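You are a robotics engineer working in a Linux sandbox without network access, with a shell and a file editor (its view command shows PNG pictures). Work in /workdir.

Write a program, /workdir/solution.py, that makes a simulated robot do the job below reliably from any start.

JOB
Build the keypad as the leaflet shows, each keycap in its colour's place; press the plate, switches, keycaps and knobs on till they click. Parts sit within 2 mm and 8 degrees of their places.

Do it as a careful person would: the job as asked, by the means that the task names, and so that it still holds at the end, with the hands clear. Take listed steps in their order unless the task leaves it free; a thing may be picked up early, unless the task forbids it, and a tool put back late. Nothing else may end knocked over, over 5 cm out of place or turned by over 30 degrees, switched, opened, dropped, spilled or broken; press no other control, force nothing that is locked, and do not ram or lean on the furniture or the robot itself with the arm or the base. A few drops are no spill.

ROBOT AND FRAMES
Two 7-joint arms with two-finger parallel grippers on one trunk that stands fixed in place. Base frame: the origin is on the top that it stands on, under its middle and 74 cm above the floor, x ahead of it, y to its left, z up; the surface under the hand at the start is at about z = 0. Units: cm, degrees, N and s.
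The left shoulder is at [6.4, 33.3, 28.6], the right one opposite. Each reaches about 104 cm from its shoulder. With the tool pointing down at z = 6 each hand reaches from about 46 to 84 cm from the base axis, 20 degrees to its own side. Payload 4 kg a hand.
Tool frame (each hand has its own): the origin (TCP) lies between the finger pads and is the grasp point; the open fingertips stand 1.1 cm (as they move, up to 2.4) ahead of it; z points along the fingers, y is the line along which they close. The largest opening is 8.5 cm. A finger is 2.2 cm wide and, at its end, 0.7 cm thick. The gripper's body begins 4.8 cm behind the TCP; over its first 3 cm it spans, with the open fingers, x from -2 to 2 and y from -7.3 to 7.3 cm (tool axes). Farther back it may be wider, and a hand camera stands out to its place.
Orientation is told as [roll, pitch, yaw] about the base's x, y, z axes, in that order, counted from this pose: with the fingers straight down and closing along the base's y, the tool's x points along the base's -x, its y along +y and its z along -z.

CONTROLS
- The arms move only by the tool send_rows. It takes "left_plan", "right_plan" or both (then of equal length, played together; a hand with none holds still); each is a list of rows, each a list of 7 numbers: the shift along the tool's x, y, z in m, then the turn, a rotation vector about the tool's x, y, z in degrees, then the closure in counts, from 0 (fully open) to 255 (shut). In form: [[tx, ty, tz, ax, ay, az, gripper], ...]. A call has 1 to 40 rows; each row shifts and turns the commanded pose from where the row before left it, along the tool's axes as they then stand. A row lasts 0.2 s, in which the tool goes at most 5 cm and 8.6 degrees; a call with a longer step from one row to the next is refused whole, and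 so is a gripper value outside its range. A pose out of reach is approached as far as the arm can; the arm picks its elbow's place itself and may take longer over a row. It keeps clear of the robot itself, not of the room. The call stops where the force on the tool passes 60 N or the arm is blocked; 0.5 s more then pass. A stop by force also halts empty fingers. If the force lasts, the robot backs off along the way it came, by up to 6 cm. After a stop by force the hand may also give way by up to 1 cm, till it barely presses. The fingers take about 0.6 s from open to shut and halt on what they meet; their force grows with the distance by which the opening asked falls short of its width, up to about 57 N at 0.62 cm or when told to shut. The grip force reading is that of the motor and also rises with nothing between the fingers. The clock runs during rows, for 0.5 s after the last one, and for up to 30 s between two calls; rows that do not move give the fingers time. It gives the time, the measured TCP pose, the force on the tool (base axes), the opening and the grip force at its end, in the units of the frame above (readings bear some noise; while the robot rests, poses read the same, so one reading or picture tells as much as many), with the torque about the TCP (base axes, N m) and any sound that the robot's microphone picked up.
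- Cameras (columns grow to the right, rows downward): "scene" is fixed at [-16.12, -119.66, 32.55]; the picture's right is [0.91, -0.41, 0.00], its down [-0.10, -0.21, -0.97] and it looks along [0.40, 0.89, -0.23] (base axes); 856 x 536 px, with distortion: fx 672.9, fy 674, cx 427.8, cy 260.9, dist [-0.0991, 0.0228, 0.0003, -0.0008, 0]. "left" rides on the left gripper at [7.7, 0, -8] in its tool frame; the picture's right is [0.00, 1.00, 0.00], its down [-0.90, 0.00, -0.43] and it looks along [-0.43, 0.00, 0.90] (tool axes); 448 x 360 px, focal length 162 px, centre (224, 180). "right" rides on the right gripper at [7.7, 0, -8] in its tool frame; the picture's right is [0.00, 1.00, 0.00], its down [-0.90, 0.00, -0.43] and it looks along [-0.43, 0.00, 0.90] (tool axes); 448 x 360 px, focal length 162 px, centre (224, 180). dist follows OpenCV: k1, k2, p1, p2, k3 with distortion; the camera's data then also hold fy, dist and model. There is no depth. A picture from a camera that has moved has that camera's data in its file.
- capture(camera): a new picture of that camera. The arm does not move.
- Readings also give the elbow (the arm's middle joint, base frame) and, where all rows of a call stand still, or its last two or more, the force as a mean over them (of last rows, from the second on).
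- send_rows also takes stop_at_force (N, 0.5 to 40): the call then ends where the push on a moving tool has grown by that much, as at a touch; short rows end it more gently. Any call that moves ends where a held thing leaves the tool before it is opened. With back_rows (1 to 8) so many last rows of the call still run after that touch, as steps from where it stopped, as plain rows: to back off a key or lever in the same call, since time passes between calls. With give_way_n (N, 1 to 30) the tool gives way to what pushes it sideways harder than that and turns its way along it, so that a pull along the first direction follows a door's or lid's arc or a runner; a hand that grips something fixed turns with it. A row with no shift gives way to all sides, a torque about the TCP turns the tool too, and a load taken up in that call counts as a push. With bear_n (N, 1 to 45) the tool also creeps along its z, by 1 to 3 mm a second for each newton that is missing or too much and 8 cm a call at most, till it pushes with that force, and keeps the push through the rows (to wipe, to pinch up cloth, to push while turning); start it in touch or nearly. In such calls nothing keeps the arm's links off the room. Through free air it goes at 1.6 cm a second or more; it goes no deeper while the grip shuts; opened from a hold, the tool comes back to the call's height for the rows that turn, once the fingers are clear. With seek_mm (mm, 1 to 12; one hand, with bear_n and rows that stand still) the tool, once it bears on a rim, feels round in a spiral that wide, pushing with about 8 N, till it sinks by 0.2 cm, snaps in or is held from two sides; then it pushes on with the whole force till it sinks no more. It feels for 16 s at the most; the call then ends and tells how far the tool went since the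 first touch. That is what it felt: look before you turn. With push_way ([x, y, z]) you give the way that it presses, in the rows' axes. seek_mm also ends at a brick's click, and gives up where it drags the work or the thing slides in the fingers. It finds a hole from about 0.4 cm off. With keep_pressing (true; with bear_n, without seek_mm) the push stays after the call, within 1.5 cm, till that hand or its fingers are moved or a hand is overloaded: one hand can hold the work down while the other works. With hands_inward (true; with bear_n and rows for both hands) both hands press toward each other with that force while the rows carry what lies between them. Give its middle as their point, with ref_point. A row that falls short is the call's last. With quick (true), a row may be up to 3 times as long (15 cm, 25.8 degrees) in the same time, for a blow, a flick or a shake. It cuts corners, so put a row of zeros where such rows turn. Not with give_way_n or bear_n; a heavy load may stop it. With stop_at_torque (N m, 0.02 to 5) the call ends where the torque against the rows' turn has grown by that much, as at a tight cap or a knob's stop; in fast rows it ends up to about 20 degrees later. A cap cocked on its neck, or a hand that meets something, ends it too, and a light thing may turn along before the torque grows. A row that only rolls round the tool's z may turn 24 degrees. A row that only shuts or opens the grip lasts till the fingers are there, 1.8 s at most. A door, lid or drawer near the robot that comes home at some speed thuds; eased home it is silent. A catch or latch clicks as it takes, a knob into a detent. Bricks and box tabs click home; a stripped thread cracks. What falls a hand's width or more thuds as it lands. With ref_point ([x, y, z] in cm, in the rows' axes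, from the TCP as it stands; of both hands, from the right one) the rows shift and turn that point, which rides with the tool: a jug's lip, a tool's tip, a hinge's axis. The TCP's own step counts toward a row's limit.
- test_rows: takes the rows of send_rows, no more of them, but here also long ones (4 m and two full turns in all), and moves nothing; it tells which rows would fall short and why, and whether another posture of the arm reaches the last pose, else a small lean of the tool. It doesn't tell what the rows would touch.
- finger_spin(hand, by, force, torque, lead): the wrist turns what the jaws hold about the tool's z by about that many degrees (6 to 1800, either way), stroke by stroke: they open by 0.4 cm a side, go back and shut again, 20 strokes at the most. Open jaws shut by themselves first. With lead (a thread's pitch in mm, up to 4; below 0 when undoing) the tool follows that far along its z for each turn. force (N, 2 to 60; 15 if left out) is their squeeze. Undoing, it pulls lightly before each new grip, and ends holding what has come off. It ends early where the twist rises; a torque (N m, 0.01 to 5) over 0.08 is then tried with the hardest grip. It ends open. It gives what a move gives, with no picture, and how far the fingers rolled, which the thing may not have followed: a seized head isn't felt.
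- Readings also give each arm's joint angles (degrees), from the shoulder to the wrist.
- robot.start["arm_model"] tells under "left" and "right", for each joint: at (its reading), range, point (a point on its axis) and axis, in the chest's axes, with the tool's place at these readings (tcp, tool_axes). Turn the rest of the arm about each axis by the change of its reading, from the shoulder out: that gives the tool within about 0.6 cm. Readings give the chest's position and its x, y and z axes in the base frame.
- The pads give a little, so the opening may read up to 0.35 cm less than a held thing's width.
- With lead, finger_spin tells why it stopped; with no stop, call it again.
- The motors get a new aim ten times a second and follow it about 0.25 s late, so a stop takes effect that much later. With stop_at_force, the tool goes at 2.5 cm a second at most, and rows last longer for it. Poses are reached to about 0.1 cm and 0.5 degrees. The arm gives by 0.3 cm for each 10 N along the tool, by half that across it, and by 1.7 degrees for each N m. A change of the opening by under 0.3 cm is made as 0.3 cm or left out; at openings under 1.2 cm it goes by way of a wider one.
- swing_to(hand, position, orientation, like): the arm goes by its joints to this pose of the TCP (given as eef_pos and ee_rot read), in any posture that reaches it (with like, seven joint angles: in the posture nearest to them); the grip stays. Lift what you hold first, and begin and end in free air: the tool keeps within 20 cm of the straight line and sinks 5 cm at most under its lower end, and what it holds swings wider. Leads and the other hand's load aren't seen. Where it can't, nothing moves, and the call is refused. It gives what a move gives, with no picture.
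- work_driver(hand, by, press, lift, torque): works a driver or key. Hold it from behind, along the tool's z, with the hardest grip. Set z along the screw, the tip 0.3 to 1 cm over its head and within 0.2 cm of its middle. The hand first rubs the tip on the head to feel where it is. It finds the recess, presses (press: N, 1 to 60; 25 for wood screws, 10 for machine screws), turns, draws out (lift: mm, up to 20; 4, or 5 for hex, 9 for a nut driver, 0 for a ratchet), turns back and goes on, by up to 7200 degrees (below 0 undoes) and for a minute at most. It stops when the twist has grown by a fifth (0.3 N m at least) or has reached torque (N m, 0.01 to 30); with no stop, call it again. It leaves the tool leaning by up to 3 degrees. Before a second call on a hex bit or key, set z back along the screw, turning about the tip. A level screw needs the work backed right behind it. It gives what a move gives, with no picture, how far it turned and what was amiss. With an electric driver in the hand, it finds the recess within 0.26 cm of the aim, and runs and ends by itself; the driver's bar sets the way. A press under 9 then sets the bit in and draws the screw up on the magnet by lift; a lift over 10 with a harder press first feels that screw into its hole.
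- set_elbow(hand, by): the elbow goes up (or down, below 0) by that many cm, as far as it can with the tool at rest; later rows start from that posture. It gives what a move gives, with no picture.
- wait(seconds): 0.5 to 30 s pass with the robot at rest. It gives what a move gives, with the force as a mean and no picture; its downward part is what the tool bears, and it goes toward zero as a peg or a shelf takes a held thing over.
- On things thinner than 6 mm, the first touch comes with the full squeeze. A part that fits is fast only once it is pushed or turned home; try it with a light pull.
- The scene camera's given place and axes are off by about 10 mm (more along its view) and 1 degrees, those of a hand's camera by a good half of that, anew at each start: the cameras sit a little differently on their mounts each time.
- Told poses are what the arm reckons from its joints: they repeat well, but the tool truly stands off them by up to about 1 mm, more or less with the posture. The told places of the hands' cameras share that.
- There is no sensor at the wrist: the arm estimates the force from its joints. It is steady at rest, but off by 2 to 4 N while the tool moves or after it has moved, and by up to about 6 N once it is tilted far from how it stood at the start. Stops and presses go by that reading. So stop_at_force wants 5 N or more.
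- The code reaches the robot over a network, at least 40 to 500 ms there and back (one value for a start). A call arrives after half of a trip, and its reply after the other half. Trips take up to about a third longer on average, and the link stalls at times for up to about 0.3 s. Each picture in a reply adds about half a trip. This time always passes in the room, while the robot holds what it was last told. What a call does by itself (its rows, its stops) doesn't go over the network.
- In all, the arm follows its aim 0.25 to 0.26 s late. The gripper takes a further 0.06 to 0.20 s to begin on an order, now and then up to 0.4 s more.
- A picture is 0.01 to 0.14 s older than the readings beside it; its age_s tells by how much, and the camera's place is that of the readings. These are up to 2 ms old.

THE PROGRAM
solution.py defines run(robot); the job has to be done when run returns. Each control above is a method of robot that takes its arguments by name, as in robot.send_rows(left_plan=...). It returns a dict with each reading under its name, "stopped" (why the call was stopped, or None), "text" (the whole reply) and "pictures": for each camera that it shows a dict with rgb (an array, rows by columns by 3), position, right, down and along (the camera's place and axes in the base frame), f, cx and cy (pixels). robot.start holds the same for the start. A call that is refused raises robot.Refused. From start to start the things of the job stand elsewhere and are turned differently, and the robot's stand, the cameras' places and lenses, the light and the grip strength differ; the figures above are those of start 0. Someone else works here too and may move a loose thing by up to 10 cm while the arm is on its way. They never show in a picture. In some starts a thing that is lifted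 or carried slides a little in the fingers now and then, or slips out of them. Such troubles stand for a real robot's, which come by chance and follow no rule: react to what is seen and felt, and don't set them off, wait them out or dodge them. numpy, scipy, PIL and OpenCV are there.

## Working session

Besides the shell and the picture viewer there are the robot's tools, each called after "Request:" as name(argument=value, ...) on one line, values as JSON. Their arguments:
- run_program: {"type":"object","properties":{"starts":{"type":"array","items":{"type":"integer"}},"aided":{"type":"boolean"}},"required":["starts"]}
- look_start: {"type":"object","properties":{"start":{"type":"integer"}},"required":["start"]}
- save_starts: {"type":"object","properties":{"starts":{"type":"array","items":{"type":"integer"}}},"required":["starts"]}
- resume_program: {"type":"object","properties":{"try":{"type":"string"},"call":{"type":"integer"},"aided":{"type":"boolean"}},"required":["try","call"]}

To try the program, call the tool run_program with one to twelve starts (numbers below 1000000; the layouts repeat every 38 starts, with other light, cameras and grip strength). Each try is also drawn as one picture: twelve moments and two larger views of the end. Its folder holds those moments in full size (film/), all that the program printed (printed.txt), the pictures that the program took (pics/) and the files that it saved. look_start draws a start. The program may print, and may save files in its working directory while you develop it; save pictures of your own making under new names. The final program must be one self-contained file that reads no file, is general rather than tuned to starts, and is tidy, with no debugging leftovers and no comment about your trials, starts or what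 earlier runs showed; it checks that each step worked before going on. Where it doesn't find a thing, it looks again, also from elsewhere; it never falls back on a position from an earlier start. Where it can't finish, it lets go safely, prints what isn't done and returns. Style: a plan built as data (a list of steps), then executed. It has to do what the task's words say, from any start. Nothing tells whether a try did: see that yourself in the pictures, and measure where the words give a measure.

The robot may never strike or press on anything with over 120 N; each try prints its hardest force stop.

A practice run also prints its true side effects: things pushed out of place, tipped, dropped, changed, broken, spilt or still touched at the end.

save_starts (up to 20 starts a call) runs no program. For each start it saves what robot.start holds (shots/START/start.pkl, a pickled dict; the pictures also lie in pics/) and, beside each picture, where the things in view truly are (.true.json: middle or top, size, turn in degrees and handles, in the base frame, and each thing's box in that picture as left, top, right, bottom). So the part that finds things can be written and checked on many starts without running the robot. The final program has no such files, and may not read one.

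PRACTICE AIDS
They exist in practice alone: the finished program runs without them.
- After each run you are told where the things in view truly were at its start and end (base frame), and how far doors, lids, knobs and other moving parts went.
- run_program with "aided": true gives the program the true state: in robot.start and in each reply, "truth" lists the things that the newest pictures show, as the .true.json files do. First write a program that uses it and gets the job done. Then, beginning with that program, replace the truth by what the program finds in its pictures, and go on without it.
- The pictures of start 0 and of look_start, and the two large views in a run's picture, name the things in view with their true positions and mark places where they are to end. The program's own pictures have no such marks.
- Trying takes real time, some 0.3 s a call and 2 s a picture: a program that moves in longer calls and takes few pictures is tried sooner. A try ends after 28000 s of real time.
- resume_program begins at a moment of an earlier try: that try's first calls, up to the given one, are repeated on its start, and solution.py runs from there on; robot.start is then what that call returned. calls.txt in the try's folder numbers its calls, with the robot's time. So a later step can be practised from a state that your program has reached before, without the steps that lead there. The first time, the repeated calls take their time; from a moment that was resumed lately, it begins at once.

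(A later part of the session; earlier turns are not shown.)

```bash
cd /workdir && cat src/40_parts.py
```

```text
# ---------------------------------------------------------------- the small parts, and their poses in pictures

class Kind:
    """The shape of a small part: a stack of bands round its z axis, about the middle of its height.

    blocks lists (half width, bottom, top) of solids that enclose it. profile lists (half width, height, paint of
    the band that ends there) from the bottom up.
    """

    def __init__(self, name, sides, blocks, profile):
        self.name, self.sides, self.blocks = name, sides, blocks
        halves, heights = np.array([ring[:2] for ring in profile]).T
        self.half, self.low, self.high = halves.max(), heights.min(), heights.max()
        angles = 2 * np.pi * (np.arange(sides + 1) - 0.5) / sides
        ring = np.c_[np.cos(angles), np.sin(angles)] / np.cos(np.pi / sides) ** (1 if sides == 4 else 0.5)
        rings = np.array([np.c_[ring * half, np.full(sides + 1, z)] for half, z in zip(halves, heights)])
        self.quads = np.stack([rings[:-1, :-1], rings[:-1, 1:], rings[1:, 1:], rings[1:, :-1]], 2).reshape(-1, 4, 3)
        self.normals = unit(np.cross(self.quads[:, 2] - self.quads[:, 0], self.quads[:, 3] - self.quads[:, 1]))
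        self.points = rings.reshape(-1, 3)
        band, side = np.divmod(np.arange(len(self.quads)), sides)
        flat = np.abs(self.normals[:, 2]) > 0.999
        _, first, facet = np.unique(band * sides + np.where(flat, 0, side), return_index=True, return_inverse=True)
        self.facet = facet + 1          # each flat piece has one colour; 0 is the background
        self.paints = np.array([""] + [profile[b + 1][2] for b in band[first]])
        self.palette = np.unique(self.paints[1:])
        self.facet_normals = np.vstack([np.zeros(3), self.normals[first]])

    def solids(self, T, slack=0.0):
        return [Box(T, (-half - slack, -half - slack, low - slack), (half + slack, half + slack, high + slack),
                    slack if self.sides == 4 else half + slack) for half, low, high in self.blocks]

    def symmetric(self, T, like):
        """The pose nearest to like in which the part looks as it does in T."""
        R = T[:3, :3].T @ like[:3, :3]
        roll = np.degrees(np.arctan2(R[1, 0] - R[0, 1], R[0, 0] + R[1, 1]))
        return T @ pose(R=turn(Z, 90 * round(roll / 90) if self.sides == 4 else roll))

    def drawn(self, T, lens, size, fine):
        """The facet at each point of a square picture, fine times finer than its pixels. T is in the camera."""
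        eye = apply(inverse(T), np.zeros(3))
        shown = np.flatnonzero(np.einsum("ij,ij->i", eye - self.quads[:, 0], self.normals) > 0)
        z = self.quads[shown][:, (0, 2), 2]
        shown = shown[np.argsort(-np.maximum(np.maximum(z.min(1) - eye[2], eye[2] - z.max(1)), 0), kind="stable")]
        local = apply(T, self.quads[shown])
        pixels = np.round(16 * (fine * (lens * local[..., :2] / local[..., 2:] + size / 2) - 0.5)).astype(np.int32)
        image = np.zeros((size * fine,) * 2, np.uint8)
        for quad, facet in zip(pixels, self.facet[shown].tolist()):
            cv2.fillConvexPoly(image, quad, facet, shift=4)
        return image


SWITCH = Kind("switch", 4, [(0.78, -0.45, 0.2), (0.62, -0.6, 0.57), (0.2, -0.925, 0.925)], [
    (0, -0.92, ""), (0.14, -0.8, "black"), (0.14, -0.56, "black"), (0.6, -0.56, "black"),
    (0.67, -0.4, "black"), (0.67, -0.095, "black"), (0.78, -0.095, "white"), (0.78, -0.015, "white"),
    (0.73, -0.015, "white"), (0.54, 0.565, "white"), (0.3, 0.565, "white"), (0.13, 0.565, "red"),
    (0.13, 0.925, "red"), (0, 0.925, "red")])
KEYCAP = Kind("keycap", 4, [(0.9, -0.55, 0.2), (0.8, 0.2, 0.55)], [
    (0, -0.42, ""), (0.22, -0.42, "socket"), (0.37, -0.55, "socket"), (0.88, -0.55, "own"),
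    (0.85, 0.08, "own"), (0.74, 0.53, "own"), (0, 0.53, "own")])
KNOB = Kind("knob", 16, [(1.0, -0.85, 0.85)], [
    (0, -0.8, ""), (0.3, -0.8, "black"), (0.42, -0.85, "socket"), (0.98, -0.85, "metal"), (0.98, -0.58, "metal"),
    (1.03, -0.56, "knurl"), (1.03, 0.55, "knurl"), (0.98, 0.57, "knurl"), (0.98, 0.75, "metal"),
    (0.9, 0.83, "metal"), (0, 0.83, "metal")])


SUITS = {
    "black": {"black": 1, "white": 0.3}, "white": {"white": 1, "black": 0.3, "red": 0.3},
    "red": {"red": 1, "white": 0.3, "black": 0.3}, "own": {"own": 1, "white": 0.45, "black": 0.45},
    "socket": {"own": 1, "white": 0.7, "black": 1, "wood": 0.3},
    "metal": {"white": 1, "wood": 0.45, "black": 0.2}, "knurl": {"white": 0.85, "wood": 0.45, "black": 0.6}}


def slopes(image):
    """The gradient of a picture (rows x columns x channels x 2)."""
    return np.stack([cv2.Sobel(image, -1, *way, scale=0.125).reshape(image.shape) for way in ((1, 0), (0, 1))], -1)


def directions(slope, grain):
    """The direction of the edge at each pixel, as a vector of twice its angle; near 1 long at a clear edge."""
    x, y = slope[..., 0], slope[..., 1]
    return np.stack([(x * x - y * y).sum(-1), (2 * x * y).sum(-1)], -1) / ((x * x + y * y).sum(-1) + grain)[..., None]


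class Patch:
    """The piece of a picture round a point, as a camera would see it that is aimed at that point."""

    SCALE = 14.0        # pixels a cm

    def __init__(self, shot, point, size):
        self.shot, self.size = shot, size
        eye = shot.camera[:3, 3]
        along = unit(point - eye)
        right = unit(np.cross(shot.camera[:3, 1], along))
        self.camera = pose(eye, np.c_[right, np.cross(along, right), along])
        self.depth = np.linalg.norm(point - eye)
        self.lens = self.SCALE * self.depth
        ticks = (np.arange(size) + 0.5 - size / 2) / self.SCALE
        self.local = np.stack([*np.meshgrid(ticks, ticks), np.full((size, size), self.depth)], -1)
        pixels = shot.project(apply(self.camera, self.local))
        self.rgb, self.free = sample(shot.rgb, pixels), np.float32(sample(shot.free, pixels) > 0.99)
        self.pixels, self.grain = pixels, (0.012 + 0.02 * np.median(self.rgb)) ** 2

    def project(self, points):
        local = apply(inverse(self.camera), points)
        return self.lens * local[..., :2] / local[..., 2:] + (self.size - 1) / 2

    def evidence(self, kind, colour):
        """For each of the kind's paints, from -1 to 1: how well each pixel suits it."""
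        suits = [[SUITS[paint].get("own" if tint == colour else tint, 0.0) for paint in kind.palette] for tint in TINTS]
        return (2 * sample(self.shot.tints, self.pixels) @ np.float32(suits) - 1) * self.free[..., None]

    def matches(self, kind, colour, attitudes):
        """How well the part suits the patch in each attitude, at every second pixel (rows x columns x attitudes)."""
        size, centre = 36, self.camera[:3, :3].T
        labels = np.array([kind.drawn(pose(Z * self.depth, centre @ R), self.lens, size, 1) for R in attitudes])
        paints = np.float32(kind.paints[:, None] == kind.palette)
        stripes = (kind.paints == "knurl") * (np.arange(len(paints)) % 2)
        looks = np.float32(np.c_[0.35 * kind.facet_normals, 0.5 * stripes, paints])[labels]
        outlines = directions(slopes(looks.reshape(-1, size, looks.shape[-1])), 0.03).reshape(*labels.shape, 2)
        stamps = np.concatenate([0.5 * paints[labels], outlines], 3).transpose(0, 3, 1, 2)
        seen = directions(slopes(self.rgb), self.grain) * self.free[..., None]
        layers = np.dstack([self.evidence(kind, colour), blurred(seen.astype(np.float32), 1.0)])
        windows = np.lib.stride_tricks.sliding_window_view(layers, (size, size), (0, 1))[::2, ::2]
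        return windows.reshape(*windows.shape[:2], -1) @ stamps.reshape(len(stamps), -1).T / self.SCALE ** 2

    def explain(self, kind, colour, T, room):
        """Draws a part over the background round it, with the colours that suit the picture best.

        Gives that drawing's slopes, what it leaves unexplained, the weight of each pixel, the points that
        the pixels show, and the areas (cm2) in which it explains the picture's edges and its tints.
        """
        n, fine = self.size, 3
        local = inverse(self.camera) @ T
        labels = kind.drawn(local, self.lens, n, fine)
        cells = labels.reshape(n, fine, n, fine).transpose(0, 2, 1, 3).reshape(n * n, -1)
        count = len(kind.paints)
        cover = np.bincount((np.arange(n * n)[:, None] * count + cells).ravel(), minlength=n * n * count)
        cover = cover.reshape(n, n, count)
        facets = 1 + np.flatnonzero(cover.sum((0, 1))[1:])
        cover = blurred(np.float32(cover[..., facets]) / fine ** 2, 0.85)
        inside = cover.sum(2, keepdims=True)
        middle = labels[1::fine, 1::fine]
        first = np.searchsorted(kind.facet, np.maximum(middle, 1))
        normals, anchors = kind.normals[first] @ local[:3, :3].T, apply(local, kind.quads[first, 0])
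        far = np.clip((normals * anchors).sum(2) / np.minimum((normals * self.local).sum(2), -1e-3),
                      *(local[2, 3] + np.array([-1.2, 1.2])) / self.depth)
        far = (blurred(far * (middle > 0), 0.8) + 1e-3 * local[2, 3] / self.depth) / (
            blurred(1.0 * (middle > 0), 0.8) + 1e-3)
        points = apply(self.camera, self.local * far[..., None])
        weight = self.free * (inside[..., 0] > 0.02)
        weight[weight > 0] = ~room.hides(self.camera[:3, 3], points[weight > 0], 0.3)
        outside = (self.free[..., None] * np.exp(-inside / 0.03)).astype(np.float32)
        ground = (blurred(self.rgb * outside, 1.6) + 1e-3 * blurred(self.rgb * outside, 5) + 1e-9) / (
            blurred(outside, 1.6) + 1e-3 * blurred(outside, 5) + 2e-9)
        A = cover[weight > 0]
        same = np.float32(kind.paints[facets][:, None] == kind.paints[facets])
        ridge = 0.3 * (np.eye(len(facets)) - same / same.sum(1)) + 1e-4 * np.eye(len(facets))
        colours = np.linalg.solve(A.T @ A + ridge, A.T @ (self.rgb - (1 - inside) * ground)[weight > 0])
        colours = np.clip(colours, 0, 1.05).astype(np.float32)
        misfit = self.rgb - (1 - inside) * ground - cover @ colours
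        drawn = slopes(cover @ colours) - slopes(inside) * ground[..., None]
        seen = slopes(self.rgb)
        edges = np.log((self.grain + (seen ** 2).sum((2, 3))) / (self.grain + ((seen - drawn) ** 2).sum((2, 3))))
        paint = (cover @ np.float32(kind.paints[facets][:, None] == kind.palette) * self.evidence(kind, colour)).sum(2)
        return drawn, misfit, weight, points, np.tensordot([edges, paint], weight) / self.SCALE ** 2


@dataclass
class Fit:
    """The pose of a small part, and how well it explains the pictures."""
    pose: np.ndarray
    gains: np.ndarray           # for each picture: of edges, and of tints

    @property
    def score(self):
        return self.gains.mean(0).sum()

    @property
    def convincing(self):
        return self.score > 2.2 and self.gains[:, 0].mean() > 1.2


def refine(kind, colour, shots, guess, doubt, room, rounds=8):
    """Fits a small part to several pictures, each of which may be off by the error of its told pose."""
    patches = [Patch(shot, guess[:3, 3], 48) for shot in shots]
    T, offsets, gains = guess, np.zeros((len(shots), 2)), np.zeros((len(shots), 2))
    prior = np.linalg.inv(doubt)
    for _ in range(rounds):
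        H = np.diag(np.r_[np.zeros(6), np.full(offsets.size, 1 / 0.04 ** 2)])
        H[:6, :6] = prior
        pull = np.r_[prior @ difference(guess, T), -offsets.ravel() / 0.04 ** 2]
        for k, patch in enumerate(patches):
            across = patch.camera[:3, :2]
            drawn, misfit, weight, points, gains[k] = patch.explain(kind, colour, shifted(T, across @ offsets[k]), room)
            use = weight > 0
            if use.sum() < 30:
                continue
            push = -patch.SCALE * drawn[use] @ across.T
            J = np.zeros((use.sum(), 3, len(H)))
            J[..., :3], J[..., 3:6] = push, np.cross((points[use] - T[:3, 3])[:, None], push)
            J[..., 6 + 2 * k:8 + 2 * k] = push @ across
            error = (misfit[use] ** 2).mean(1)
            noise = 2 * np.median(error) + 0.01 ** 2
            trust = np.repeat(1 / (noise + error / 3) / 12, 3)
            J = J.reshape(-1, len(H))
            H, pull = H + J.T @ (J * trust[:, None]), pull + J.T @ (trust * misfit[use].ravel())
        step = np.linalg.solve(H, pull)
        step *= min(1.4, 0.15 / np.linalg.norm(step[:6]))
        T, offsets = nudged(T, step[:6]), offsets + step[6:].reshape(-1, 2)
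        if np.linalg.norm(step[:6]) < 0.006:
            break
    return Fit(T, gains)


def attitudes(kind):
    """The ways in which a part may lie, about 15 degrees apart."""
    def tipped(tilts, rolls, yaws):
        return [turn(Z, yaw) @ turn(X, tilt) @ turn(Z, roll) for tilt in tilts for roll in rolls for yaw in yaws]

    square = kind.sides == 4
    return np.array(tipped((0, 180), (0,), range(0, 90 if square else 1, 10))
                    + tipped((15, 30, 45, 60, 75, 92, 110, 125, 140), (0,), range(0, 360, 12))
                    + tipped((25, 45) if square else (), (22, 45, 68), range(0, 360, 24)))


def search(kind, colour, shots, near, room, tries=6):
    """The poses that suit the pictures best, for a part that lies within 1 cm of a point."""
    ways = attitudes(kind)
    places = near + np.stack(np.meshgrid(*[np.arange(-0.9, 0.95, 0.15)] * 3), -1).reshape(-1, 3)
    places = places[room.distance(places) > 0.3] if room.distance(places).max() > 0.3 else places
    total = 0
    for shot in shots:
        patch = Patch(shot, near, 72)
        matches = patch.matches(kind, colour, ways)
        column, row = np.clip(np.round((patch.project(places) - 17.5) / 2).astype(int), 0, len(matches) - 1).T
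        total = total + matches[row, column]
    starts = []
    for k in np.argsort(-total.max(0)):
        T = pose(places[total[:, k].argmax()], ways[k])
        if all(apart(kind.symmetric(T, other), other)[1] > 22 for other in starts):
            starts.append(T)
        if len(starts) == tries:
            break
    fits = [refine(kind, colour, shots, T, spread(0.5, 20), room, 12) for T in starts]
    return sorted(fits, key=lambda fit: -fit.score)


def socket_end(T, shots):
    """1 where the pictures show a knob's socket in its underside as T has it, -1 where in its top, else 0."""
    ring = np.array([(np.cos(a), np.sin(a), 0) for a in np.radians(np.arange(0, 360, 20))])
    votes = 0.0
    for shot in shots:
        slant = unit(shot.camera[:3, 3] - T[:3, 3]) @ T[:3, 2]
        face = apply(T, np.array([0.1, 0.22, 0.34, 0.58, 0.68])[:, None, None] * ring + Z * np.sign(slant) * KNOB.high)
        if abs(slant) > 0.45 and shot.sees(face).all():
            light = np.log(sample(shot.rgb, shot.project(face)).mean(2) + 0.05)
            votes += slant * (1 if np.sqrt(np.mean((light[:3] - light[3:].mean(0)) ** 2)) < 0.17 else -1)
    return int(np.sign(votes))
```

```bash
cd /workdir && cat src/50_bench.py
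```

```text
# ---------------------------------------------------------------- what lies on the bench

# The kit's frame lies on the bench under the middle of the case, with x toward the leaflet and y along the case.
BOARD = ((-5.7, -32, 0), (13.3, 32, 1))
FIXTURES = ([((8, y - 0.5, 1), (11.2, y + 0.5, 2.2)) for y in (-18.9, -6.3, 6.3, 18.9)]
            + [((x - 0.5, 15.8, 1), (x + 0.5, 28.4, 1.45)) for x in (-2.8, 2.8)]
            + [((a * x, b * y, 1), (a * 3, b * 11.5, 1.7))
               for a in (1, -1) for b in (1, -1) for x, y in ((2.4, 9.2), (0.9, 10.9))])
LEAFLET_WIDTH, LEAFLET_SLOPE, LEAFLET_LEAN = 42.0, 32.0, 33.0
CLUTTER = 9.0           # nothing else near the kit is taller
CELL = 0.25


class Slab:
    """The shape of a long part, as boxes. level is the height of its underside as the kit is laid out."""

    def __init__(self, name, level, blocks):
        self.name, self.level, self.blocks = name, level, blocks
        self.points = np.vstack([skin(low, high, 0.8) for low, high in blocks])

    def solids(self, T, slack=0.0):
        return [Box(T, np.subtract(low, slack), np.add(high, slack)) for low, high in self.blocks]


CASE = Slab("case", 1.0, [((-2.3, -10.8, 0), (2.3, 10.8, CASE_HEIGHT))] + [
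    ((-0.2, y - 0.2, 0), (0.2, y + 0.2, 1.8)) for y in PINS])
CIRCUIT_BOARD = Slab("circuit board", 2.2, [((-2.3, -10.7, 0), (2.3, 10.7, BOARD_HEIGHT))] + [
    ((-half, y - half, 0), (half, y + half, top)) for y in SHAFTS for half, top in ((0.65, 0.85), (0.36, 2.6))])
PLATE = Slab("plate", 2.2, [((-2.3, -10.8, 0), (2.3, 10.8, PLATE_HEIGHT))])


def level_grid(frame, low, high, height):
    """Points on a level plane, a CELL apart (x by y by 3)."""
    x, y = np.meshgrid(*(np.arange(a, b, CELL) for a, b in zip(low, high)), indexing="ij")
    return apply(frame, np.stack([x, y, np.full_like(x, height)], -1))


def disc(radius):
    ticks = np.arange(-int(radius / CELL), int(radius / CELL) + 1) * CELL
    return np.hypot(*np.meshgrid(ticks, ticks)) <= radius


def mean_in(image, shape):
    return cv2.filter2D(np.float32(image), -1, np.float32(shape) / shape.sum(), borderType=cv2.BORDER_CONSTANT)


def spot_long_part(name, shot, height):
    """A rough pose of a long part that a picture from above shows, or None."""
    points = level_grid(np.eye(4), shot.camera[:2, 3] - 36, shot.camera[:2, 3] + 36, height + 0.5)
    wood, white, black, *hues = np.moveaxis(shot.tints, 2, 0)
    looks = {"circuit board": hues[list(HUES).index("green")], "plate": white * ramp(shot.light, -0.35, -0.1),
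             "case": (white + black) * ramp(shot.light, 0.0, -0.3)}[name]
    seen = shot.sees(points)
    image = np.float32(seen * sample(np.float32(looks), shot.project(points)))
    offsets = np.stack(np.meshgrid(*[np.arange(-52, 53) * CELL] * 2, indexing="ij"), -1)
    best, found = 0.3, None
    for yaw in range(-90, 90, 3):
        across, along = np.moveaxis(np.abs(offsets @ turn(Z, yaw)[:2, :2]), 2, 0)
        beyond = np.maximum(across - 2.25, along - 10.75)
        inside, around = (beyond < 0) & ((beyond > -1) | (name == "circuit board")), (beyond > 0) & (beyond < 1)
        score = cv2.filter2D(image, -1, np.float32(inside / inside.sum() - around / around.sum()))
        if score.max() > best:
            place = points[np.unravel_index(score.argmax(), score.shape)]
            best, found = score.max(), pose(np.r_[place[:2], height], turn(Z, yaw))
    return found


def outline_mask(shot, solids, slack=2):
    """1 where a picture shows these solids."""
    mask = np.zeros(shot.free.shape, np.uint8)
    for solid in solids:
        ahead = apply(inverse(shot.camera), solid.corners)
        pairs = [(a, b) for a in ahead for b in ahead if a[2] >= 1 > b[2]]
        ahead = np.array([a for a in ahead if a[2] >= 1] + [a + (b - a) * (a[2] - 1) / (a[2] - b[2]) for a, b in pairs])
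        if len(ahead):
            pixels = shot.project(apply(shot.camera, ahead))
            cv2.fillConvexPoly(mask, cv2.convexHull(np.round(pixels).astype(np.int32)), 1)
    return cv2.dilate(mask, np.ones((2 * slack + 1,) * 2, np.uint8))


class Carving:
    """What the pictures show at each point over the bench: wood through it, or something of which tint."""

    LEVELS = np.array([0.4, 0.9, 1.4, 1.9, 2.4, 2.9, 3.5, 4.5, 6.0, 7.5])
    LOW, HIGH = np.array([-19.0, -47.0]), np.array([24.0, 47.0])

    def __init__(self, kit, shots, solids, board, leaflet):
        """solids are the kit's grey things, board is the green one."""
        self.kit = kit
        self.points = np.array([level_grid(kit, self.LOW, self.HIGH, level) for level in self.LEVELS])
        self.sums = np.zeros(self.points.shape[:3] + (len(TINTS),), np.float32)
        base = Room([Box(kit, *BOARD)])
        for shot in shots:
            image = shot.tints * (shot.free * (1 - outline_mask(shot, leaflet)))[..., None]
            grey, green = 1 - outline_mask(shot, solids), 1 - outline_mask(shot, board)
            for tint in ("white", "black", "yellow"):
                image[..., TINTS.index(tint)] *= grey * green
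            image[..., TINTS.index("green")] *= green
            for level, points, sums in zip(self.LEVELS, self.points, self.sums):
                depth = apply(inverse(shot.camera), points)[..., 2]
                weight = (depth > 3) * np.minimum(1, (22 / np.linalg.norm(points - shot.camera[:3, 3], axis=2)) ** 2)
                if level < BOARD[1][2]:
                    weight *= ~base.hides(shot.camera[:3, 3], points.reshape(-1, 3), 0).reshape(weight.shape)
                sums += sample(image, shot.project(points)) * np.float32(weight)[..., None]
        self.wood, self.stuff = self.sums[..., 0], self.sums[..., 1:].sum(3)
        self.full = (self.stuff + 0.1 > 2 * self.wood) & (self.wood < 1.0)
        beside = Room([Box(kit, BOARD[0], (*BOARD[1][:2], 9)), *leaflet]).distance(self.points[1]) > 0.3
        core = ndimage.binary_opening(self.full[1] & beside, disc(1.6))
        self.bulky = ndimage.binary_dilation(core, disc(0.75)) & self.full[:2].any(0) & beside

    def lumps(self):
        """The small things: the middle of each, and how much of it has each tint."""
        share = self.sums[:7, ..., 1:] / (self.stuff + 2 * self.wood + 0.25)[:7, ..., None]
        inside = np.array([mean_in(layer, disc(0.55)) for layer in share])
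        around = np.array([mean_in(layer.sum(2), disc(2.0) & ~np.pad(disc(1.5), 2)) for layer in share])
        firm = ndimage.uniform_filter1d(inside.sum(3) - 0.7 * around, 2, 0, mode="constant")
        firm[:, ndimage.binary_dilation(self.bulky, disc(0.5))] = 0
        found = []
        while firm.max() > 0.45:
            index = np.unravel_index(firm.argmax(), firm.shape)
            place = self.points[index] - 0.25 * Z
            found.append((place, dict(zip(TINTS[1:], inside[index] / inside[index].sum()))))
            firm[:, np.linalg.norm(self.points[0, ..., :2] - place[:2], axis=2) < 1.6] = 0
        return found

    def leaflet_foot(self):
        """The frame in the middle of the leaflet's lower edge, or None."""
        share = self.stuff[2] / (self.stuff[2] + 2 * self.wood[2] + 0.1)
        x, y = np.meshgrid(np.arange(-12, 13) * CELL, np.abs(np.arange(-90, 91)) * CELL - LEAFLET_WIDTH / 2,
                           indexing="ij")
        front, ends = np.sign(x) * (np.abs(x) < 1.1) * (y < 0), -np.sign(y) * (np.abs(y) < 1.6) * (x > 0)
        score = sum(cv2.filter2D(share, -1, np.float32(k / np.abs(k).sum())) for k in (front, ends))
        score[apply(inverse(self.kit), self.points[2])[..., 0] < BOARD[1][0]] = 0
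        place = self.points[2][np.unravel_index(score.argmax(), score.shape)]
        return pose(place * (1, 1, 0), self.kit[:3, :3]) if score.max() > 0.4 else None

    def clutter(self):
        """Whatever else stands round the kit, or may stand where no picture shows the bench."""
        full = np.logical_and.accumulate(np.r_[[self.bulky], self.full[1:]], 0)
        tops = np.r_[0, self.LEVELS[1:], CLUTTER][full.sum(0)]
        return Heap(self.kit @ pose(np.r_[self.LOW, 0]), ndimage.grey_opening(tops, footprint=disc(0.5)))


class Heap:
    """An obstacle that is given by its height over each CELL."""

    def __init__(self, frame, tops):
        self.pose, self.tops = frame, tops
        free = tops[..., None] <= np.arange(0, CLUTTER + 2, 2 * CELL)
        steps = np.array([CELL, CELL, 2 * CELL])
        self.field = np.float32(ndimage.distance_transform_edt(free, steps) - CELL / 2
                                - ndimage.distance_transform_edt(~free, steps))
        self.steps, self.corners = steps, apply(frame, corners((0, 0, 0), np.r_[np.array(tops.shape) * CELL, CLUTTER]))

    def distance(self, points):
        local = (points - self.pose[:3, 3]) @ self.pose[:3, :3]
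        index = np.clip(np.round(local / self.steps).astype(int), 0, np.array(self.field.shape) - 1)
        return np.maximum(self.field[tuple(index.T)], local[:, 2] - CLUTTER)

    def entry(self, eye, rays):
        lengths = np.arange(2, 24, 1.0)
        inside = (self.distance((eye + lengths[:, None, None] * rays).reshape(-1, 3)) < -0.3).reshape(len(lengths), -1)
        return np.where(inside.any(0), lengths[inside.argmax(0)], np.inf)


def leaflet_solids(foot, slack=0.0):
    half = LEAFLET_WIDTH / 2 + slack
    return [Box(foot @ pose(R=turn(Y, LEAFLET_LEAN)), (-slack, -half, 0), (10, half, LEAFLET_SLOPE + slack)),
            Box(foot, (-slack, -half, 0), (20, half, 0.3))]


def read_colours(shots, foot):
    """The keycaps' colours from left to right, as the leaflet's rows of six patches show them, or None."""
    sheet = foot @ pose(R=turn(Y, LEAFLET_LEAN - 90))
    points = level_grid(sheet, (0, -LEAFLET_WIDTH / 2), (LEAFLET_SLOPE, LEAFLET_WIDTH / 2), 0)
    votes = {}
    for shot in shots:
        image = sample(shot.tints, shot.project(points)) * shot.sees(points)[..., None]
        patches = []
        for hue in HUES:
            _, _, stats, middles = cv2.connectedComponentsWithStats(np.uint8(image[..., TINTS.index(hue)] > 0.5))
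            patches.append(middles[1:][(stats[1:, 4] >= 5) & (stats[1:, 4] < 80)] * CELL)
        for seed in patches[0] if all(len(middles) for middles in patches) else ():
            row = np.array([middles[np.linalg.norm(middles - seed, axis=1).argmin()] for middles in patches])
            order = np.argsort(-row[:, 0])
            steps = np.diff(row[order], axis=0)
            if np.abs(steps - steps.mean(0)).max() < 0.3 * abs(steps.mean(0)[0]):
                colours = tuple(np.array(list(HUES))[order].tolist())
                votes[colours] = votes.get(colours, 0) + 1
    best = max(votes, key=votes.get, default=None)
    return best if best and votes[best] >= max(2, 0.7 * sum(votes.values())) else None


@dataclass(eq=False)
class Part:
    """A part of the keypad, or with no kind a lump that wasn't recognised."""
    kind: object
    colour: str
    pose: np.ndarray
    failures: list = field(default_factory=list)        # the tool's poses in grasps that came to nothing

    @property
    def place(self):
        return self.pose[:3, 3]

    @property
    def tilt(self):
        return angle(self.pose[:3, 2], Z)

    def solids(self, slack=0.0):
        return self.kind.solids(self.pose, slack) if self.kind else [Box(self.pose, (-0.9, -0.9, -1), (0.9, 0.9, 0.6), 0.9)]


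def best_shots(shots, point, room, count):
    """The nearest pictures that show a point and what is round it, from different sides."""
    round_it = point + np.vstack([np.eye(3), -np.eye(3)[:2]]) * 0.8
    ways = {shot: shot.camera[:3, 3] - point for shot in shots
            if shot.sees(round_it).all() and not room.hides(shot.camera[:3, 3], round_it[2:3], 0.3).any()}
    chosen = []
    while ways and len(chosen) < count:
        shot = min(ways, key=lambda s: np.linalg.norm(ways[s]) * (1 + sum(
            np.exp(-(angle(ways[s], other.camera[:3, 3] - point) / 20) ** 2) for other in chosen)))
        chosen.append(shot)
        del ways[shot]
    return chosen


def recognise(options, place, shots, room, tries):
    """The part that the pictures show at a place, of the kinds and colours that it may have, or None."""
    fits = [(search(kind, colour, shots, place, room, tries)[0], kind, colour) for kind, colour in options if shots]
    fits = [(fit.score, Part(kind, colour, fit.pose)) for fit, kind, colour in fits if fit.convincing]
    return max(fits, key=lambda fit: fit[0])[1] if fits else None


def around(frame, low, high, top, far=150):
    """Four boxes round a rectangle."""
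    return [Box(frame, (*a, 0), (*b, top)) for a, b in (
        ((-far, -far), (low[0], far)), ((high[0], -far), (far, far)),
        ((-far, -far), (far, low[1])), ((-far, high[1]), (far, far)))]


class Bench:
    """What is known of the things on the bench."""

    LYING = 3.0         # no small part that lies about is taller

    def __init__(self, shoulders):
        self.top = Box(np.eye(4), (-100, -150, -10), (100, 150, 0))
        self.stand = [Box(pose(shoulder * (1, 1, 0)), (-5, -5, 0), (5, 5, 34), 5) for shoulder in shoulders] + [
            Box(np.eye(4), (-13, -6.5, 0), (7.5, 6.5, 13)), rod(12 * Z, 80 * Z - 16 * X, 2.5)]
        self.others = [Box(np.eye(4), (-100, -150, 0), (100, 150, 21)), Box(np.eye(4), (45, -150, 0), (100, 150, 60))]
        self.kit = self.keypad = None   # keypad is the pose of the case
        self.board, self.fixtures, self.leaflet = [], [], []
        self.loose = []                 # the parts that lie about
        self.fitted = []                # the parts of the keypad, with their poses in its frame

    def lay_out(self, poses):
        """Takes the poses of the long parts. What stands round the kit stays unknown."""
        self.keypad = poses[CASE.name]
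        self.kit = pose(self.keypad[:3, 3] * (1, 1, 0), turn(Z, heading(self.keypad[:3, 0])))
        self.fitted = [Part(CASE, None, np.eye(4))]
        self.loose = [Part(kind, None, poses[kind.name]) for kind in (CIRCUIT_BOARD, PLATE)]
        self.board, self.fixtures = [Box(self.kit, *BOARD)], [Box(self.kit, *box) for box in FIXTURES]
        self.leaflet = [solid for y in (-7, 7) for solid in leaflet_solids(self.kit @ pose((BOARD[1][0], y, 0)), 0.5)]
        self.others = [Box(self.kit, (Carving.HIGH[0], -150, 0), (100, 150, 60)), *around(self.kit, *BOARD, CLUTTER)]

    def carve(self, shots, hidden):
        parts = self.built() + [part for part in self.loose if isinstance(part.kind, Slab)]
        grey = [solid for part in parts if part.kind in (CASE, PLATE) for solid in part.solids()]
        green = [solid for part in parts if part.kind is CIRCUIT_BOARD for solid in part.solids()]
        small = [solid for part in parts if isinstance(part.kind, Kind) for solid in part.solids()]
        return Carving(self.kit, shots, self.fixtures + grey, green, hidden + small)

    def map_out(self, shots):
        """Finds the leaflet and what else stands round the kit. Gives the frame at the leaflet's foot, or None."""
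        foot = self.carve(shots, []).leaflet_foot()
        if foot is not None:
            self.leaflet = leaflet_solids(foot, 0.3)
            self.others = [self.others[0], self.carve(shots, self.leaflet).clutter(),
                           *around(self.kit, Carving.LOW, Carving.HIGH, CLUTTER)]
        return foot

    def take_stock(self, shots):
        """Adds the small parts that the pictures show and that aren't known yet."""
        room, known = self.blinds(), Room(self.stand + self.leaflet)
        self.loose = [part for part in self.loose if part.kind or not best_shots(shots, part.place, room, 1)]
        for place, shares in self.carve(shots, self.leaflet).lumps():
            if known.gap(place) < 1.0 or room.gap(place) < -0.2 or self.nearest(place) < 1.2:
                continue
            colour = max(HUES, key=shares.get)
            options = [(KEYCAP, colour)] * (shares[colour] > 0.3) + [(SWITCH, None), (KNOB, None)] * (
                shares[colour] < 0.6 or colour == "red")
            part = recognise(options, place - 0.2 * Z, best_shots(shots, place, room, 4), room, 3)
            if part and self.nearest(part.place) > 1.4:
                self.loose.append(part)
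            elif self.nearest(place) > 2.2:
                self.loose.append(Part(None, colour if shares[colour] > 0.3 else None, pose(place)))

    def nearest(self, place):
        """How far the nearest known small part lies from a place."""
        return min((np.linalg.norm((part.place - place)[:2]) for part in self.loose if not isinstance(part.kind, Slab)),
                   default=np.inf)

    def built(self):
        return [Part(part.kind, part.colour, self.keypad @ part.pose) for part in self.fitted]

    def standing(self):
        """All that rises from the bench and the kit's board, but for the loose parts."""
        return self.stand + self.others + self.fixtures + self.leaflet + [
            solid for part in self.built() for solid in part.solids()]

    def solids(self, without=None, slack=0.0):
        return [self.top] + self.board + self.standing() + [
            solid for part in self.loose if part is not without for solid in part.solids(slack)]

    def blinds(self, without=None):
        """What is known to hide a part."""
        return Room([self.top] + self.board + self.stand + self.fixtures + self.leaflet + [
            solid for part in self.built() + self.loose if part.kind and part is not without for solid in part.solids()])

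    def blankets(self):
        """Covers over all that may lie about and over the keypad, for the hands to travel above."""
        covers = [Box(np.eye(4), (-100, -150, 0), (100, 150, self.LYING))]
        if self.fitted:
            top = max(part.place[2] + part.kind.points[:, 2].max() for part in self.fitted)
            covers.append(Box(self.keypad, (-2.4, -10.9, 0), (2.4, 10.9, top)))
        return covers

    def settled(self, kind, T):
        """A pose found in pictures, set right on the bench or the kit's board where it lies on one of them."""
        if angle(T[:3, 2], Z) < 7 and min(abs(T[2, 3] + kind.low - level) for level in (0, BOARD[1][2])) < 0.3:
            T = pose(T[:3, 3], turn(Z, heading(T[:3, 0])))
        gaps = apply(T, kind.points)[:, 2].min() - np.array([0, BOARD[1][2]])
        gap = gaps[np.abs(gaps).argmin()]
        return shifted(T, -gap * Z) if abs(gap) < 0.3 else T

    def spots(self, without):
        """The freest places on the kit's board, for laying a part down."""
        places = level_grid(self.kit, np.add(BOARD[0][:2], 2.5), np.subtract(BOARD[1][:2], 2.5), BOARD[1][2])
        places = places[::2, ::2].reshape(-1, 3)
        others = Room(self.solids(without)[2:])
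        free = np.minimum(others.distance(places + 0.4 * Z, 4.0), others.distance(places + 5 * Z, 8.0) / 2)
        spots = []
        while free.max() > 2.0 and len(spots) < 14:
            spots.append(places[free.argmax()])
            free[np.linalg.norm(places - spots[-1], axis=1) < 4] = 0
        return spots
```

```bash
cd /workdir && cat src/60_grasps.py
```

```text
# ---------------------------------------------------------------- how to take a part, and where to bring it

CLEARANCE = 0.1         # the least gap between a pad and anything else
LEANS = range(-175, 181, 5)


def plane_grid(xs, zs):
    return np.stack(np.meshgrid(xs, zs), -1).reshape(-1, 2)


def pad_axes(lean):
    """The tool's x and z in the x-z plane of a part, as columns."""
    return facing(0, lean)[::2, ::2]


@dataclass(eq=False)
class Hold:
    """How the fingers take a kind of part. They close along the y of a frame that is the part's own, rolled."""
    width: float
    asked: float            # the opening that is asked of the fingers
    face: tuple             # the half length, bottom and top of the strip on each side on which a pad bears
    rolls: range
    home: float = 0.0       # its height over the case's underside, when it is fitted
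    slack: float = 0.0      # how far over that the fingers may have to let it go
    caught: float = 0.0     # if it stops higher than that over its home, it has missed its seat
    rests: tuple = ()       # each tilt at which it lies still, with the tilts from which it falls to it

    @functools.lru_cache(None)
    def grips(self, lean):
        """Where the middle of the fingertips may stand (x, z) with the tool at a lean, and the cost of each place."""
        half, low, high = self.face
        long = half > 2
        face = plane_grid(np.linspace(-half, half, 217 if long else 17), np.linspace(low, high, 5))
        tips = plane_grid(np.arange(-7, 7.1, 0.5) if long else np.arange(-1.6, 1.61, 0.1), np.arange(-1.3, 1.31, 0.05))
        local = (face - tips[:, None]) @ pad_axes(lean)
        covered = ramp(np.abs(local[..., 0]), 1.1, 0.98) * ramp(local[..., 1], 0, -0.12)
        share = covered.mean(1) * max(1, half / 1.1)
        off_centre = np.abs(covered @ face[:, 0] / (covered.sum(1) + 1e-9)) / half
        depth = -local[..., 1].min(1)
        good = share > 0.22
        return tips[good], (1.6 * (1 - np.sqrt(share)) + (1.5 if long else 0.5) * off_centre + 0.03 * depth)[good]

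    def tool(self, lean, tips):
        """The tool's pose in the rolled frame."""
        R = facing(0, lean)
        return pose(np.array([tips[0], 0, tips[1]]) - R[:, 2] * tip_reach(self.width), R)


HOLDS = {
    CIRCUIT_BOARD: Hold(4.4, 4.0, (10.7, 0.0, BOARD_HEIGHT), range(90, 360, 180), CASE_HEIGHT, 0.22, 0.42),
    PLATE: Hold(4.6, 4.2, (10.8, 0.15, PLATE_HEIGHT), range(90, 360, 180), CASE_HEIGHT + BOARD_HEIGHT, 0.02, 0.32),
    SWITCH: Hold(1.52, 1.3, (0.78, -0.095, -0.015), range(0, 360, 90), 1.975, 0.3, 0.7, (
        (31, (31, 20, 40)), (0, (0,)), (75, (75, 65, 82)), (110, (110, 100)), (136, (136,)))),
    KEYCAP: Hold(1.8, 1.2, (0.88, -0.5, 0.3), range(0, 360, 90), 3.08, 0.0, 0.32, (
        (0, (0, 15, 30, 40)), (93, (93, 80, 100)), (113, (113,)), (180, (180,)))),
    KNOB: Hold(2.0, 1.2, (0.3, -0.55, 0.55), range(0, 360, 15), 3.4, 0.0, 0.8, (
        (0, (0, 15, 28)), (90, (90, 78, 102)), (180, (180,))))}
ANYHOW = Hold(1.2, 0.8, (0.6, -0.3, 0.4), range(0, 360, 15))        # in a level frame, however a small part lies


class Section:
    """The room for the pads on both sides of a part, in the plane across their closing line."""

    STEP = 0.2
    OUTLINE = np.vstack([plane_grid(np.linspace(-1.1, 1.1, 9), [0]), plane_grid([-1.1, 1.1], -np.arange(0.3, 3.3, 0.3))])

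    def __init__(self, frame, hold, opening, room):
        self.hold = hold
        self.low = -np.array([min(hold.face[0], 6) + 5.6, 5.0])
        xs, zs = (np.arange(low, -low + self.STEP, self.STEP) for low in self.low)
        ys = np.linspace(hold.width / 2, opening / 2 + 0.75, 5)
        points = np.stack(np.meshgrid(xs, np.r_[ys, -ys], zs, indexing="ij"), -1)
        self.gaps = np.float32(room.distance(apply(frame, points), 0.6).min(1).T)

    @functools.lru_cache(256)
    def blocked(self, lean):
        """For each of the hold's grips at a lean: infinite where the pads have no room, else 0."""
        tips, _ = self.hold.grips(lean)
        if not len(tips):
            return np.zeros(0)
        outlines = tips[:, None] + self.OUTLINE @ pad_axes(lean).T
        return np.where(sample(self.gaps, (outlines - self.low) / self.STEP).min(1) >= CLEARANCE, 0, np.inf)


def hover(T, opening, blankets, load=NOTHING):
    """T, lifted over the blankets; the pads keep to their planes."""
    up = unit(Z - T[2, 1] * T[:3, 1])
    points = apply(T, np.vstack([finger_points(round(opening, 1)), palm_points(round(opening, 1)), load]))
    lift = max(1.5, (Bench.LYING + 0.6 - points[:, 2].min()) / up[2])
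    while lift < 15 and blankets.gap(points + lift * up) < 0.55:
        lift += 0.25
    return shifted(T, lift * up)


def standing(kind, tilt):
    """The pose of a part that is tipped about its y and touches the level plane through the origin."""
    R = turn(Y, tilt)
    return pose(-Z * (kind.points @ R[2]).min(), R)


@dataclass(eq=False)
class Goal:
    """Where the rolled frame may be let go: in the pose release on any of the sites. It then falls to the pose rest."""
    sites: list
    release: np.ndarray
    rest: np.ndarray            # None in the keypad
    section: Section
    costs: dict                 # of each lean that it allows


@dataclass
class Move:
    """A way to take a part and to bring it somewhere."""
    hand: Hand
    hold: Hold
    opening: float
    start: np.ndarray           # the part's pose, rolled to suit its goal
    grip: np.ndarray            # the tool's pose in the part's frame
    goal: np.ndarray
    rest: np.ndarray            # the pose in which it then lies; None in the keypad


class Planner:
    """Finds the moves that bring a loose part to its place in the keypad, by way of the bench where it has to."""

    CARES = ((1.05, 0.3), (0.6, 0.03))      # how much wider than a part the fingers open, and the berth of loose things

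    def __init__(self, bench, hands, part, home):
        """hands are in the order of preference."""
        self.bench, self.hands, self.part, self.home, self.hold = bench, hands, part, home, HOLDS[part.kind]
        self.blankets = Room(bench.blankets())
        self.rooms = {(hand, berth): Room(bench.solids(part, berth) + other.body(parked=True))
                      for hand, other in (hands, hands[::-1]) for _, berth in self.CARES}
        self.budget = 30        # of poses on the bench from which to plan on

    def workable(self, hand, T, opening, berth, spare=0.0):
        """Whether a hand can come down to T and stand there, with some of its reach to spare."""
        room, opening = self.rooms[hand, berth], round(opening, 1)
        if not Chain.SPAN[0] + spare < hand.chain.span(T) < Chain.SPAN[1] - spare:
            return False
        if room.gap(apply(T, palm_points(opening)), 0.3) < 0.25:
            return False
        q = hand.chain.solve(T)
        if q is None or hand.bulk_gap(T, q, room, opening) < 0.25:
            return False
        way = between(T, hover(T, opening, self.blankets), 0.8)
        postures = hand.chain.follow(q, way)
        return postures is not None and hand.chain.solve(way[-1]) is not None and all(
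            hand.bulk_gap(A, posture, room, opening) > 0.2 and room.gap(apply(A, finger_points(opening))) > CLEARANCE / 2
            for A, posture in zip(way, postures))

    def seats(self):
        """The goals in the keypad. The camera is on the upper side, so that it looks down along the part."""
        hold, room = self.hold, self.rooms[self.hands[0], self.CARES[1][1]]
        if isinstance(self.part.kind, Slab):
            costs = {lean: 0.025 * abs(lean) for lean in range(-10, 31, 5)}
        else:
            costs = {lean: 0.012 * abs(lean - 22) for lean in range(0, 41, 5)}
        sites = [self.home @ pose(R=turn(Z, roll)) for roll in (range(0, 360, 30) if self.part.kind is KNOB else (90, 270))]
        return [Goal([site], np.eye(4), None, Section(shifted(site, Z * (hold.slack + CLEARANCE)), hold,
                                                      hold.width + 0.8, room), costs) for site in sites]

    def sites(self):
        """Level frames on free spots of the kit's board; first those in which the hand leans along the board."""
        spots = sorted(self.bench.spots(self.part), key=lambda spot: np.linalg.norm(spot - self.part.place))
        return [pose(spot, self.bench.kit[:3, :3] @ turn(Z, yaw)) for yaws in (
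            (90, 270), (60, 120, 240, 300), (0, 180, 30, 150, 210, 330)) for spot in spots for yaw in yaws]

    def stage(self, hold, release, rest, tilt, cost):
        """A goal on the kit's board, with the rolled frame tipped by tilt."""
        slants = {lean: (lean - tilt + 180) % 360 - 180 for lean in LEANS}
        return Goal(self.sites, release, rest, Section(release, hold, 3.0, Room([self.bench.top])),
                    {lean: cost + 0.004 * abs(slant) for lean, slant in slants.items() if -40 <= slant <= 60})

    def stages(self):
        """The goals on the kit's board; the more upright the part comes to lie, the better."""
        kind, goals = self.part.kind, []
        for (rest, tilts), sign, drop in itertools.product(self.hold.rests, (1, -1), (0.0, 0.2, 0.4)):
            goals += [self.stage(self.hold, shifted(standing(kind, sign * tilt), drop * Z), standing(kind, sign * rest),
                                 sign * tilt, 1.5 * (rest > 40) + 1.5 * (rest > 100) + 1.2 * drop + 0.008 * abs(tilt - rest))
                      for tilt in tilts if sign > 0 or 0 < tilt < 180]
        return goals

    def ideas(self, T, goals, play, berth):
        """The grips on the part in pose T that leave the pads room there and at a goal, with their costs."""
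        hold = goals[0].section.hold
        if hold is ANYHOW:
            T, own = pose(T[:3, 3]), pose(R=T[:3, :3])
        else:
            T, own = T @ pose(R=turn(Z, heading(T[2, :2]) if self.part.kind is KNOB else 0)), None
        for roll in hold.rolls:
            frame = T @ pose(R=turn(Z, roll))
            if abs(frame[2, 1]) > 0.75:
                continue
            inner = np.eye(4) if own is None else pose(R=turn(Z, -roll)) @ own
            opening = play + max(hold.width, 2 * np.abs(apply(inner, self.part.kind.points)[:, 1]).max() * (own is not None))
            section = Section(frame, hold, opening, self.rooms[self.hands[0], berth])
            for lean in LEANS:
                slant = angle(frame[:3, :3] @ facing(0, lean)[:, 2], -Z)
                for goal in [goal for goal in goals if lean in goal.costs] if slant < 64 else ():
                    tips, costs = hold.grips(lean)
                    costs = costs + section.blocked(lean) + goal.section.blocked(lean)
                    if np.isfinite(costs).any():
                        grip = hold.tool(lean, tips[costs.argmin()])
                        failed = sum(np.all(np.less(apart(frame @ grip, old), (3, 20))) for old in self.part.failures)
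                        cost = costs.min() + goal.costs[lean] + 0.004 * slant + 0.6 * failed + 0.3 * opening
                        yield cost, opening, frame, inner, grip, goal

    def moves(self, T, goals):
        """The workable moves from pose T, the best first."""
        for play, berth in self.CARES:
            rated, takes, tried = [], {}, set()
            for (cost, *idea, grip, goal), hand in itertools.product(self.ideas(T, goals, play, berth), self.hands):
                if goal.rest is None:
                    cost += 0.04 * max(hand.chain.span(goal.sites[0] @ grip) - 66, 0)
                rated.append((cost + 0.1 * self.hands.index(hand), hand, *idea, grip, goal))
            for _, hand, opening, frame, inner, grip, goal in sorted(rated, key=lambda idea: idea[0]):
                key = (hand, *np.round(frame @ grip, 1).ravel())
                if key not in takes:
                    takes[key] = self.workable(hand, frame @ grip, opening, berth)
                for site in goal.sites if takes[key] else ():
                    end, rest = site @ goal.release, None if goal.rest is None else site @ goal.rest @ inner
                    key = (hand, rest is None or round(rest[2, 2], 1), *np.round(site[:3, 3]),
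                           *np.round((end @ grip)[:3, :3], 1).ravel())
                    if key not in tried and self.workable(hand, end @ grip, opening - play + 0.8, berth, 1.0):
                        yield Move(hand, goal.section.hold, opening, frame @ inner, inverse(inner) @ grip, end @ inner, rest)
                    tried.add(key)

    def fingertip_pose(self, point):
        """The hand and the pose in which the lower edge of its shut fingertips stands on a point of the keypad."""
        options = []
        for hand, yaw, lean in itertools.product(self.hands, (90, 270), (*range(10, 41, 5), *range(-40, -9, 5))):
            R = self.home[:3, :3] @ facing(yaw, lean)
            T = pose(point - R @ (-0.85 * np.sign(lean), 0, tip_reach(0)), R)
            options.append((abs(lean) + 0.3 * apart(T, hand.aim)[1] + 60 * self.hands.index(hand)
                            + 2 * max(hand.chain.span(T) - 66, 0), hand, T))
        return next(((hand, T) for _, hand, T in sorted(options, key=lambda option: option[0])
                     if self.workable(hand, shifted(T, 0.3 * Z), 0.0, self.CARES[1][1], 0.5)), None)

    def direct(self, T):
        return next(self.moves(T, self.seats), None)

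    def detours(self, T):
        """The moves onto the kit's board: by the part's faces, else however the fingers can get at it."""
        yield from self.moves(T, self.stages)
        level = pose(Z * (T[2, 3] - apply(T, self.part.kind.points)[:, 2].min() + 0.1))
        yield from self.moves(T, [self.stage(ANYHOW, level, shifted(level, -0.1 * Z), 0, 0)])

    def first_move(self, T, depth=3):
        """The first move of a whole way from pose T into the keypad, or None."""
        move, hopeless = self.direct(T), []
        if move or not depth or isinstance(self.part.kind, Slab):
            return move
        for move in self.detours(T):
            if any(np.all(np.less(apart(move.rest, other), (1, 10))) for other in hopeless):
                continue
            self.budget -= 1
            if self.first_move(move.rest, 0 if move.rest[2, 2] > 0.7 else depth - 1):
                return move
            hopeless.append(move.rest)
            if self.budget <= 0:
                break
        return None
```

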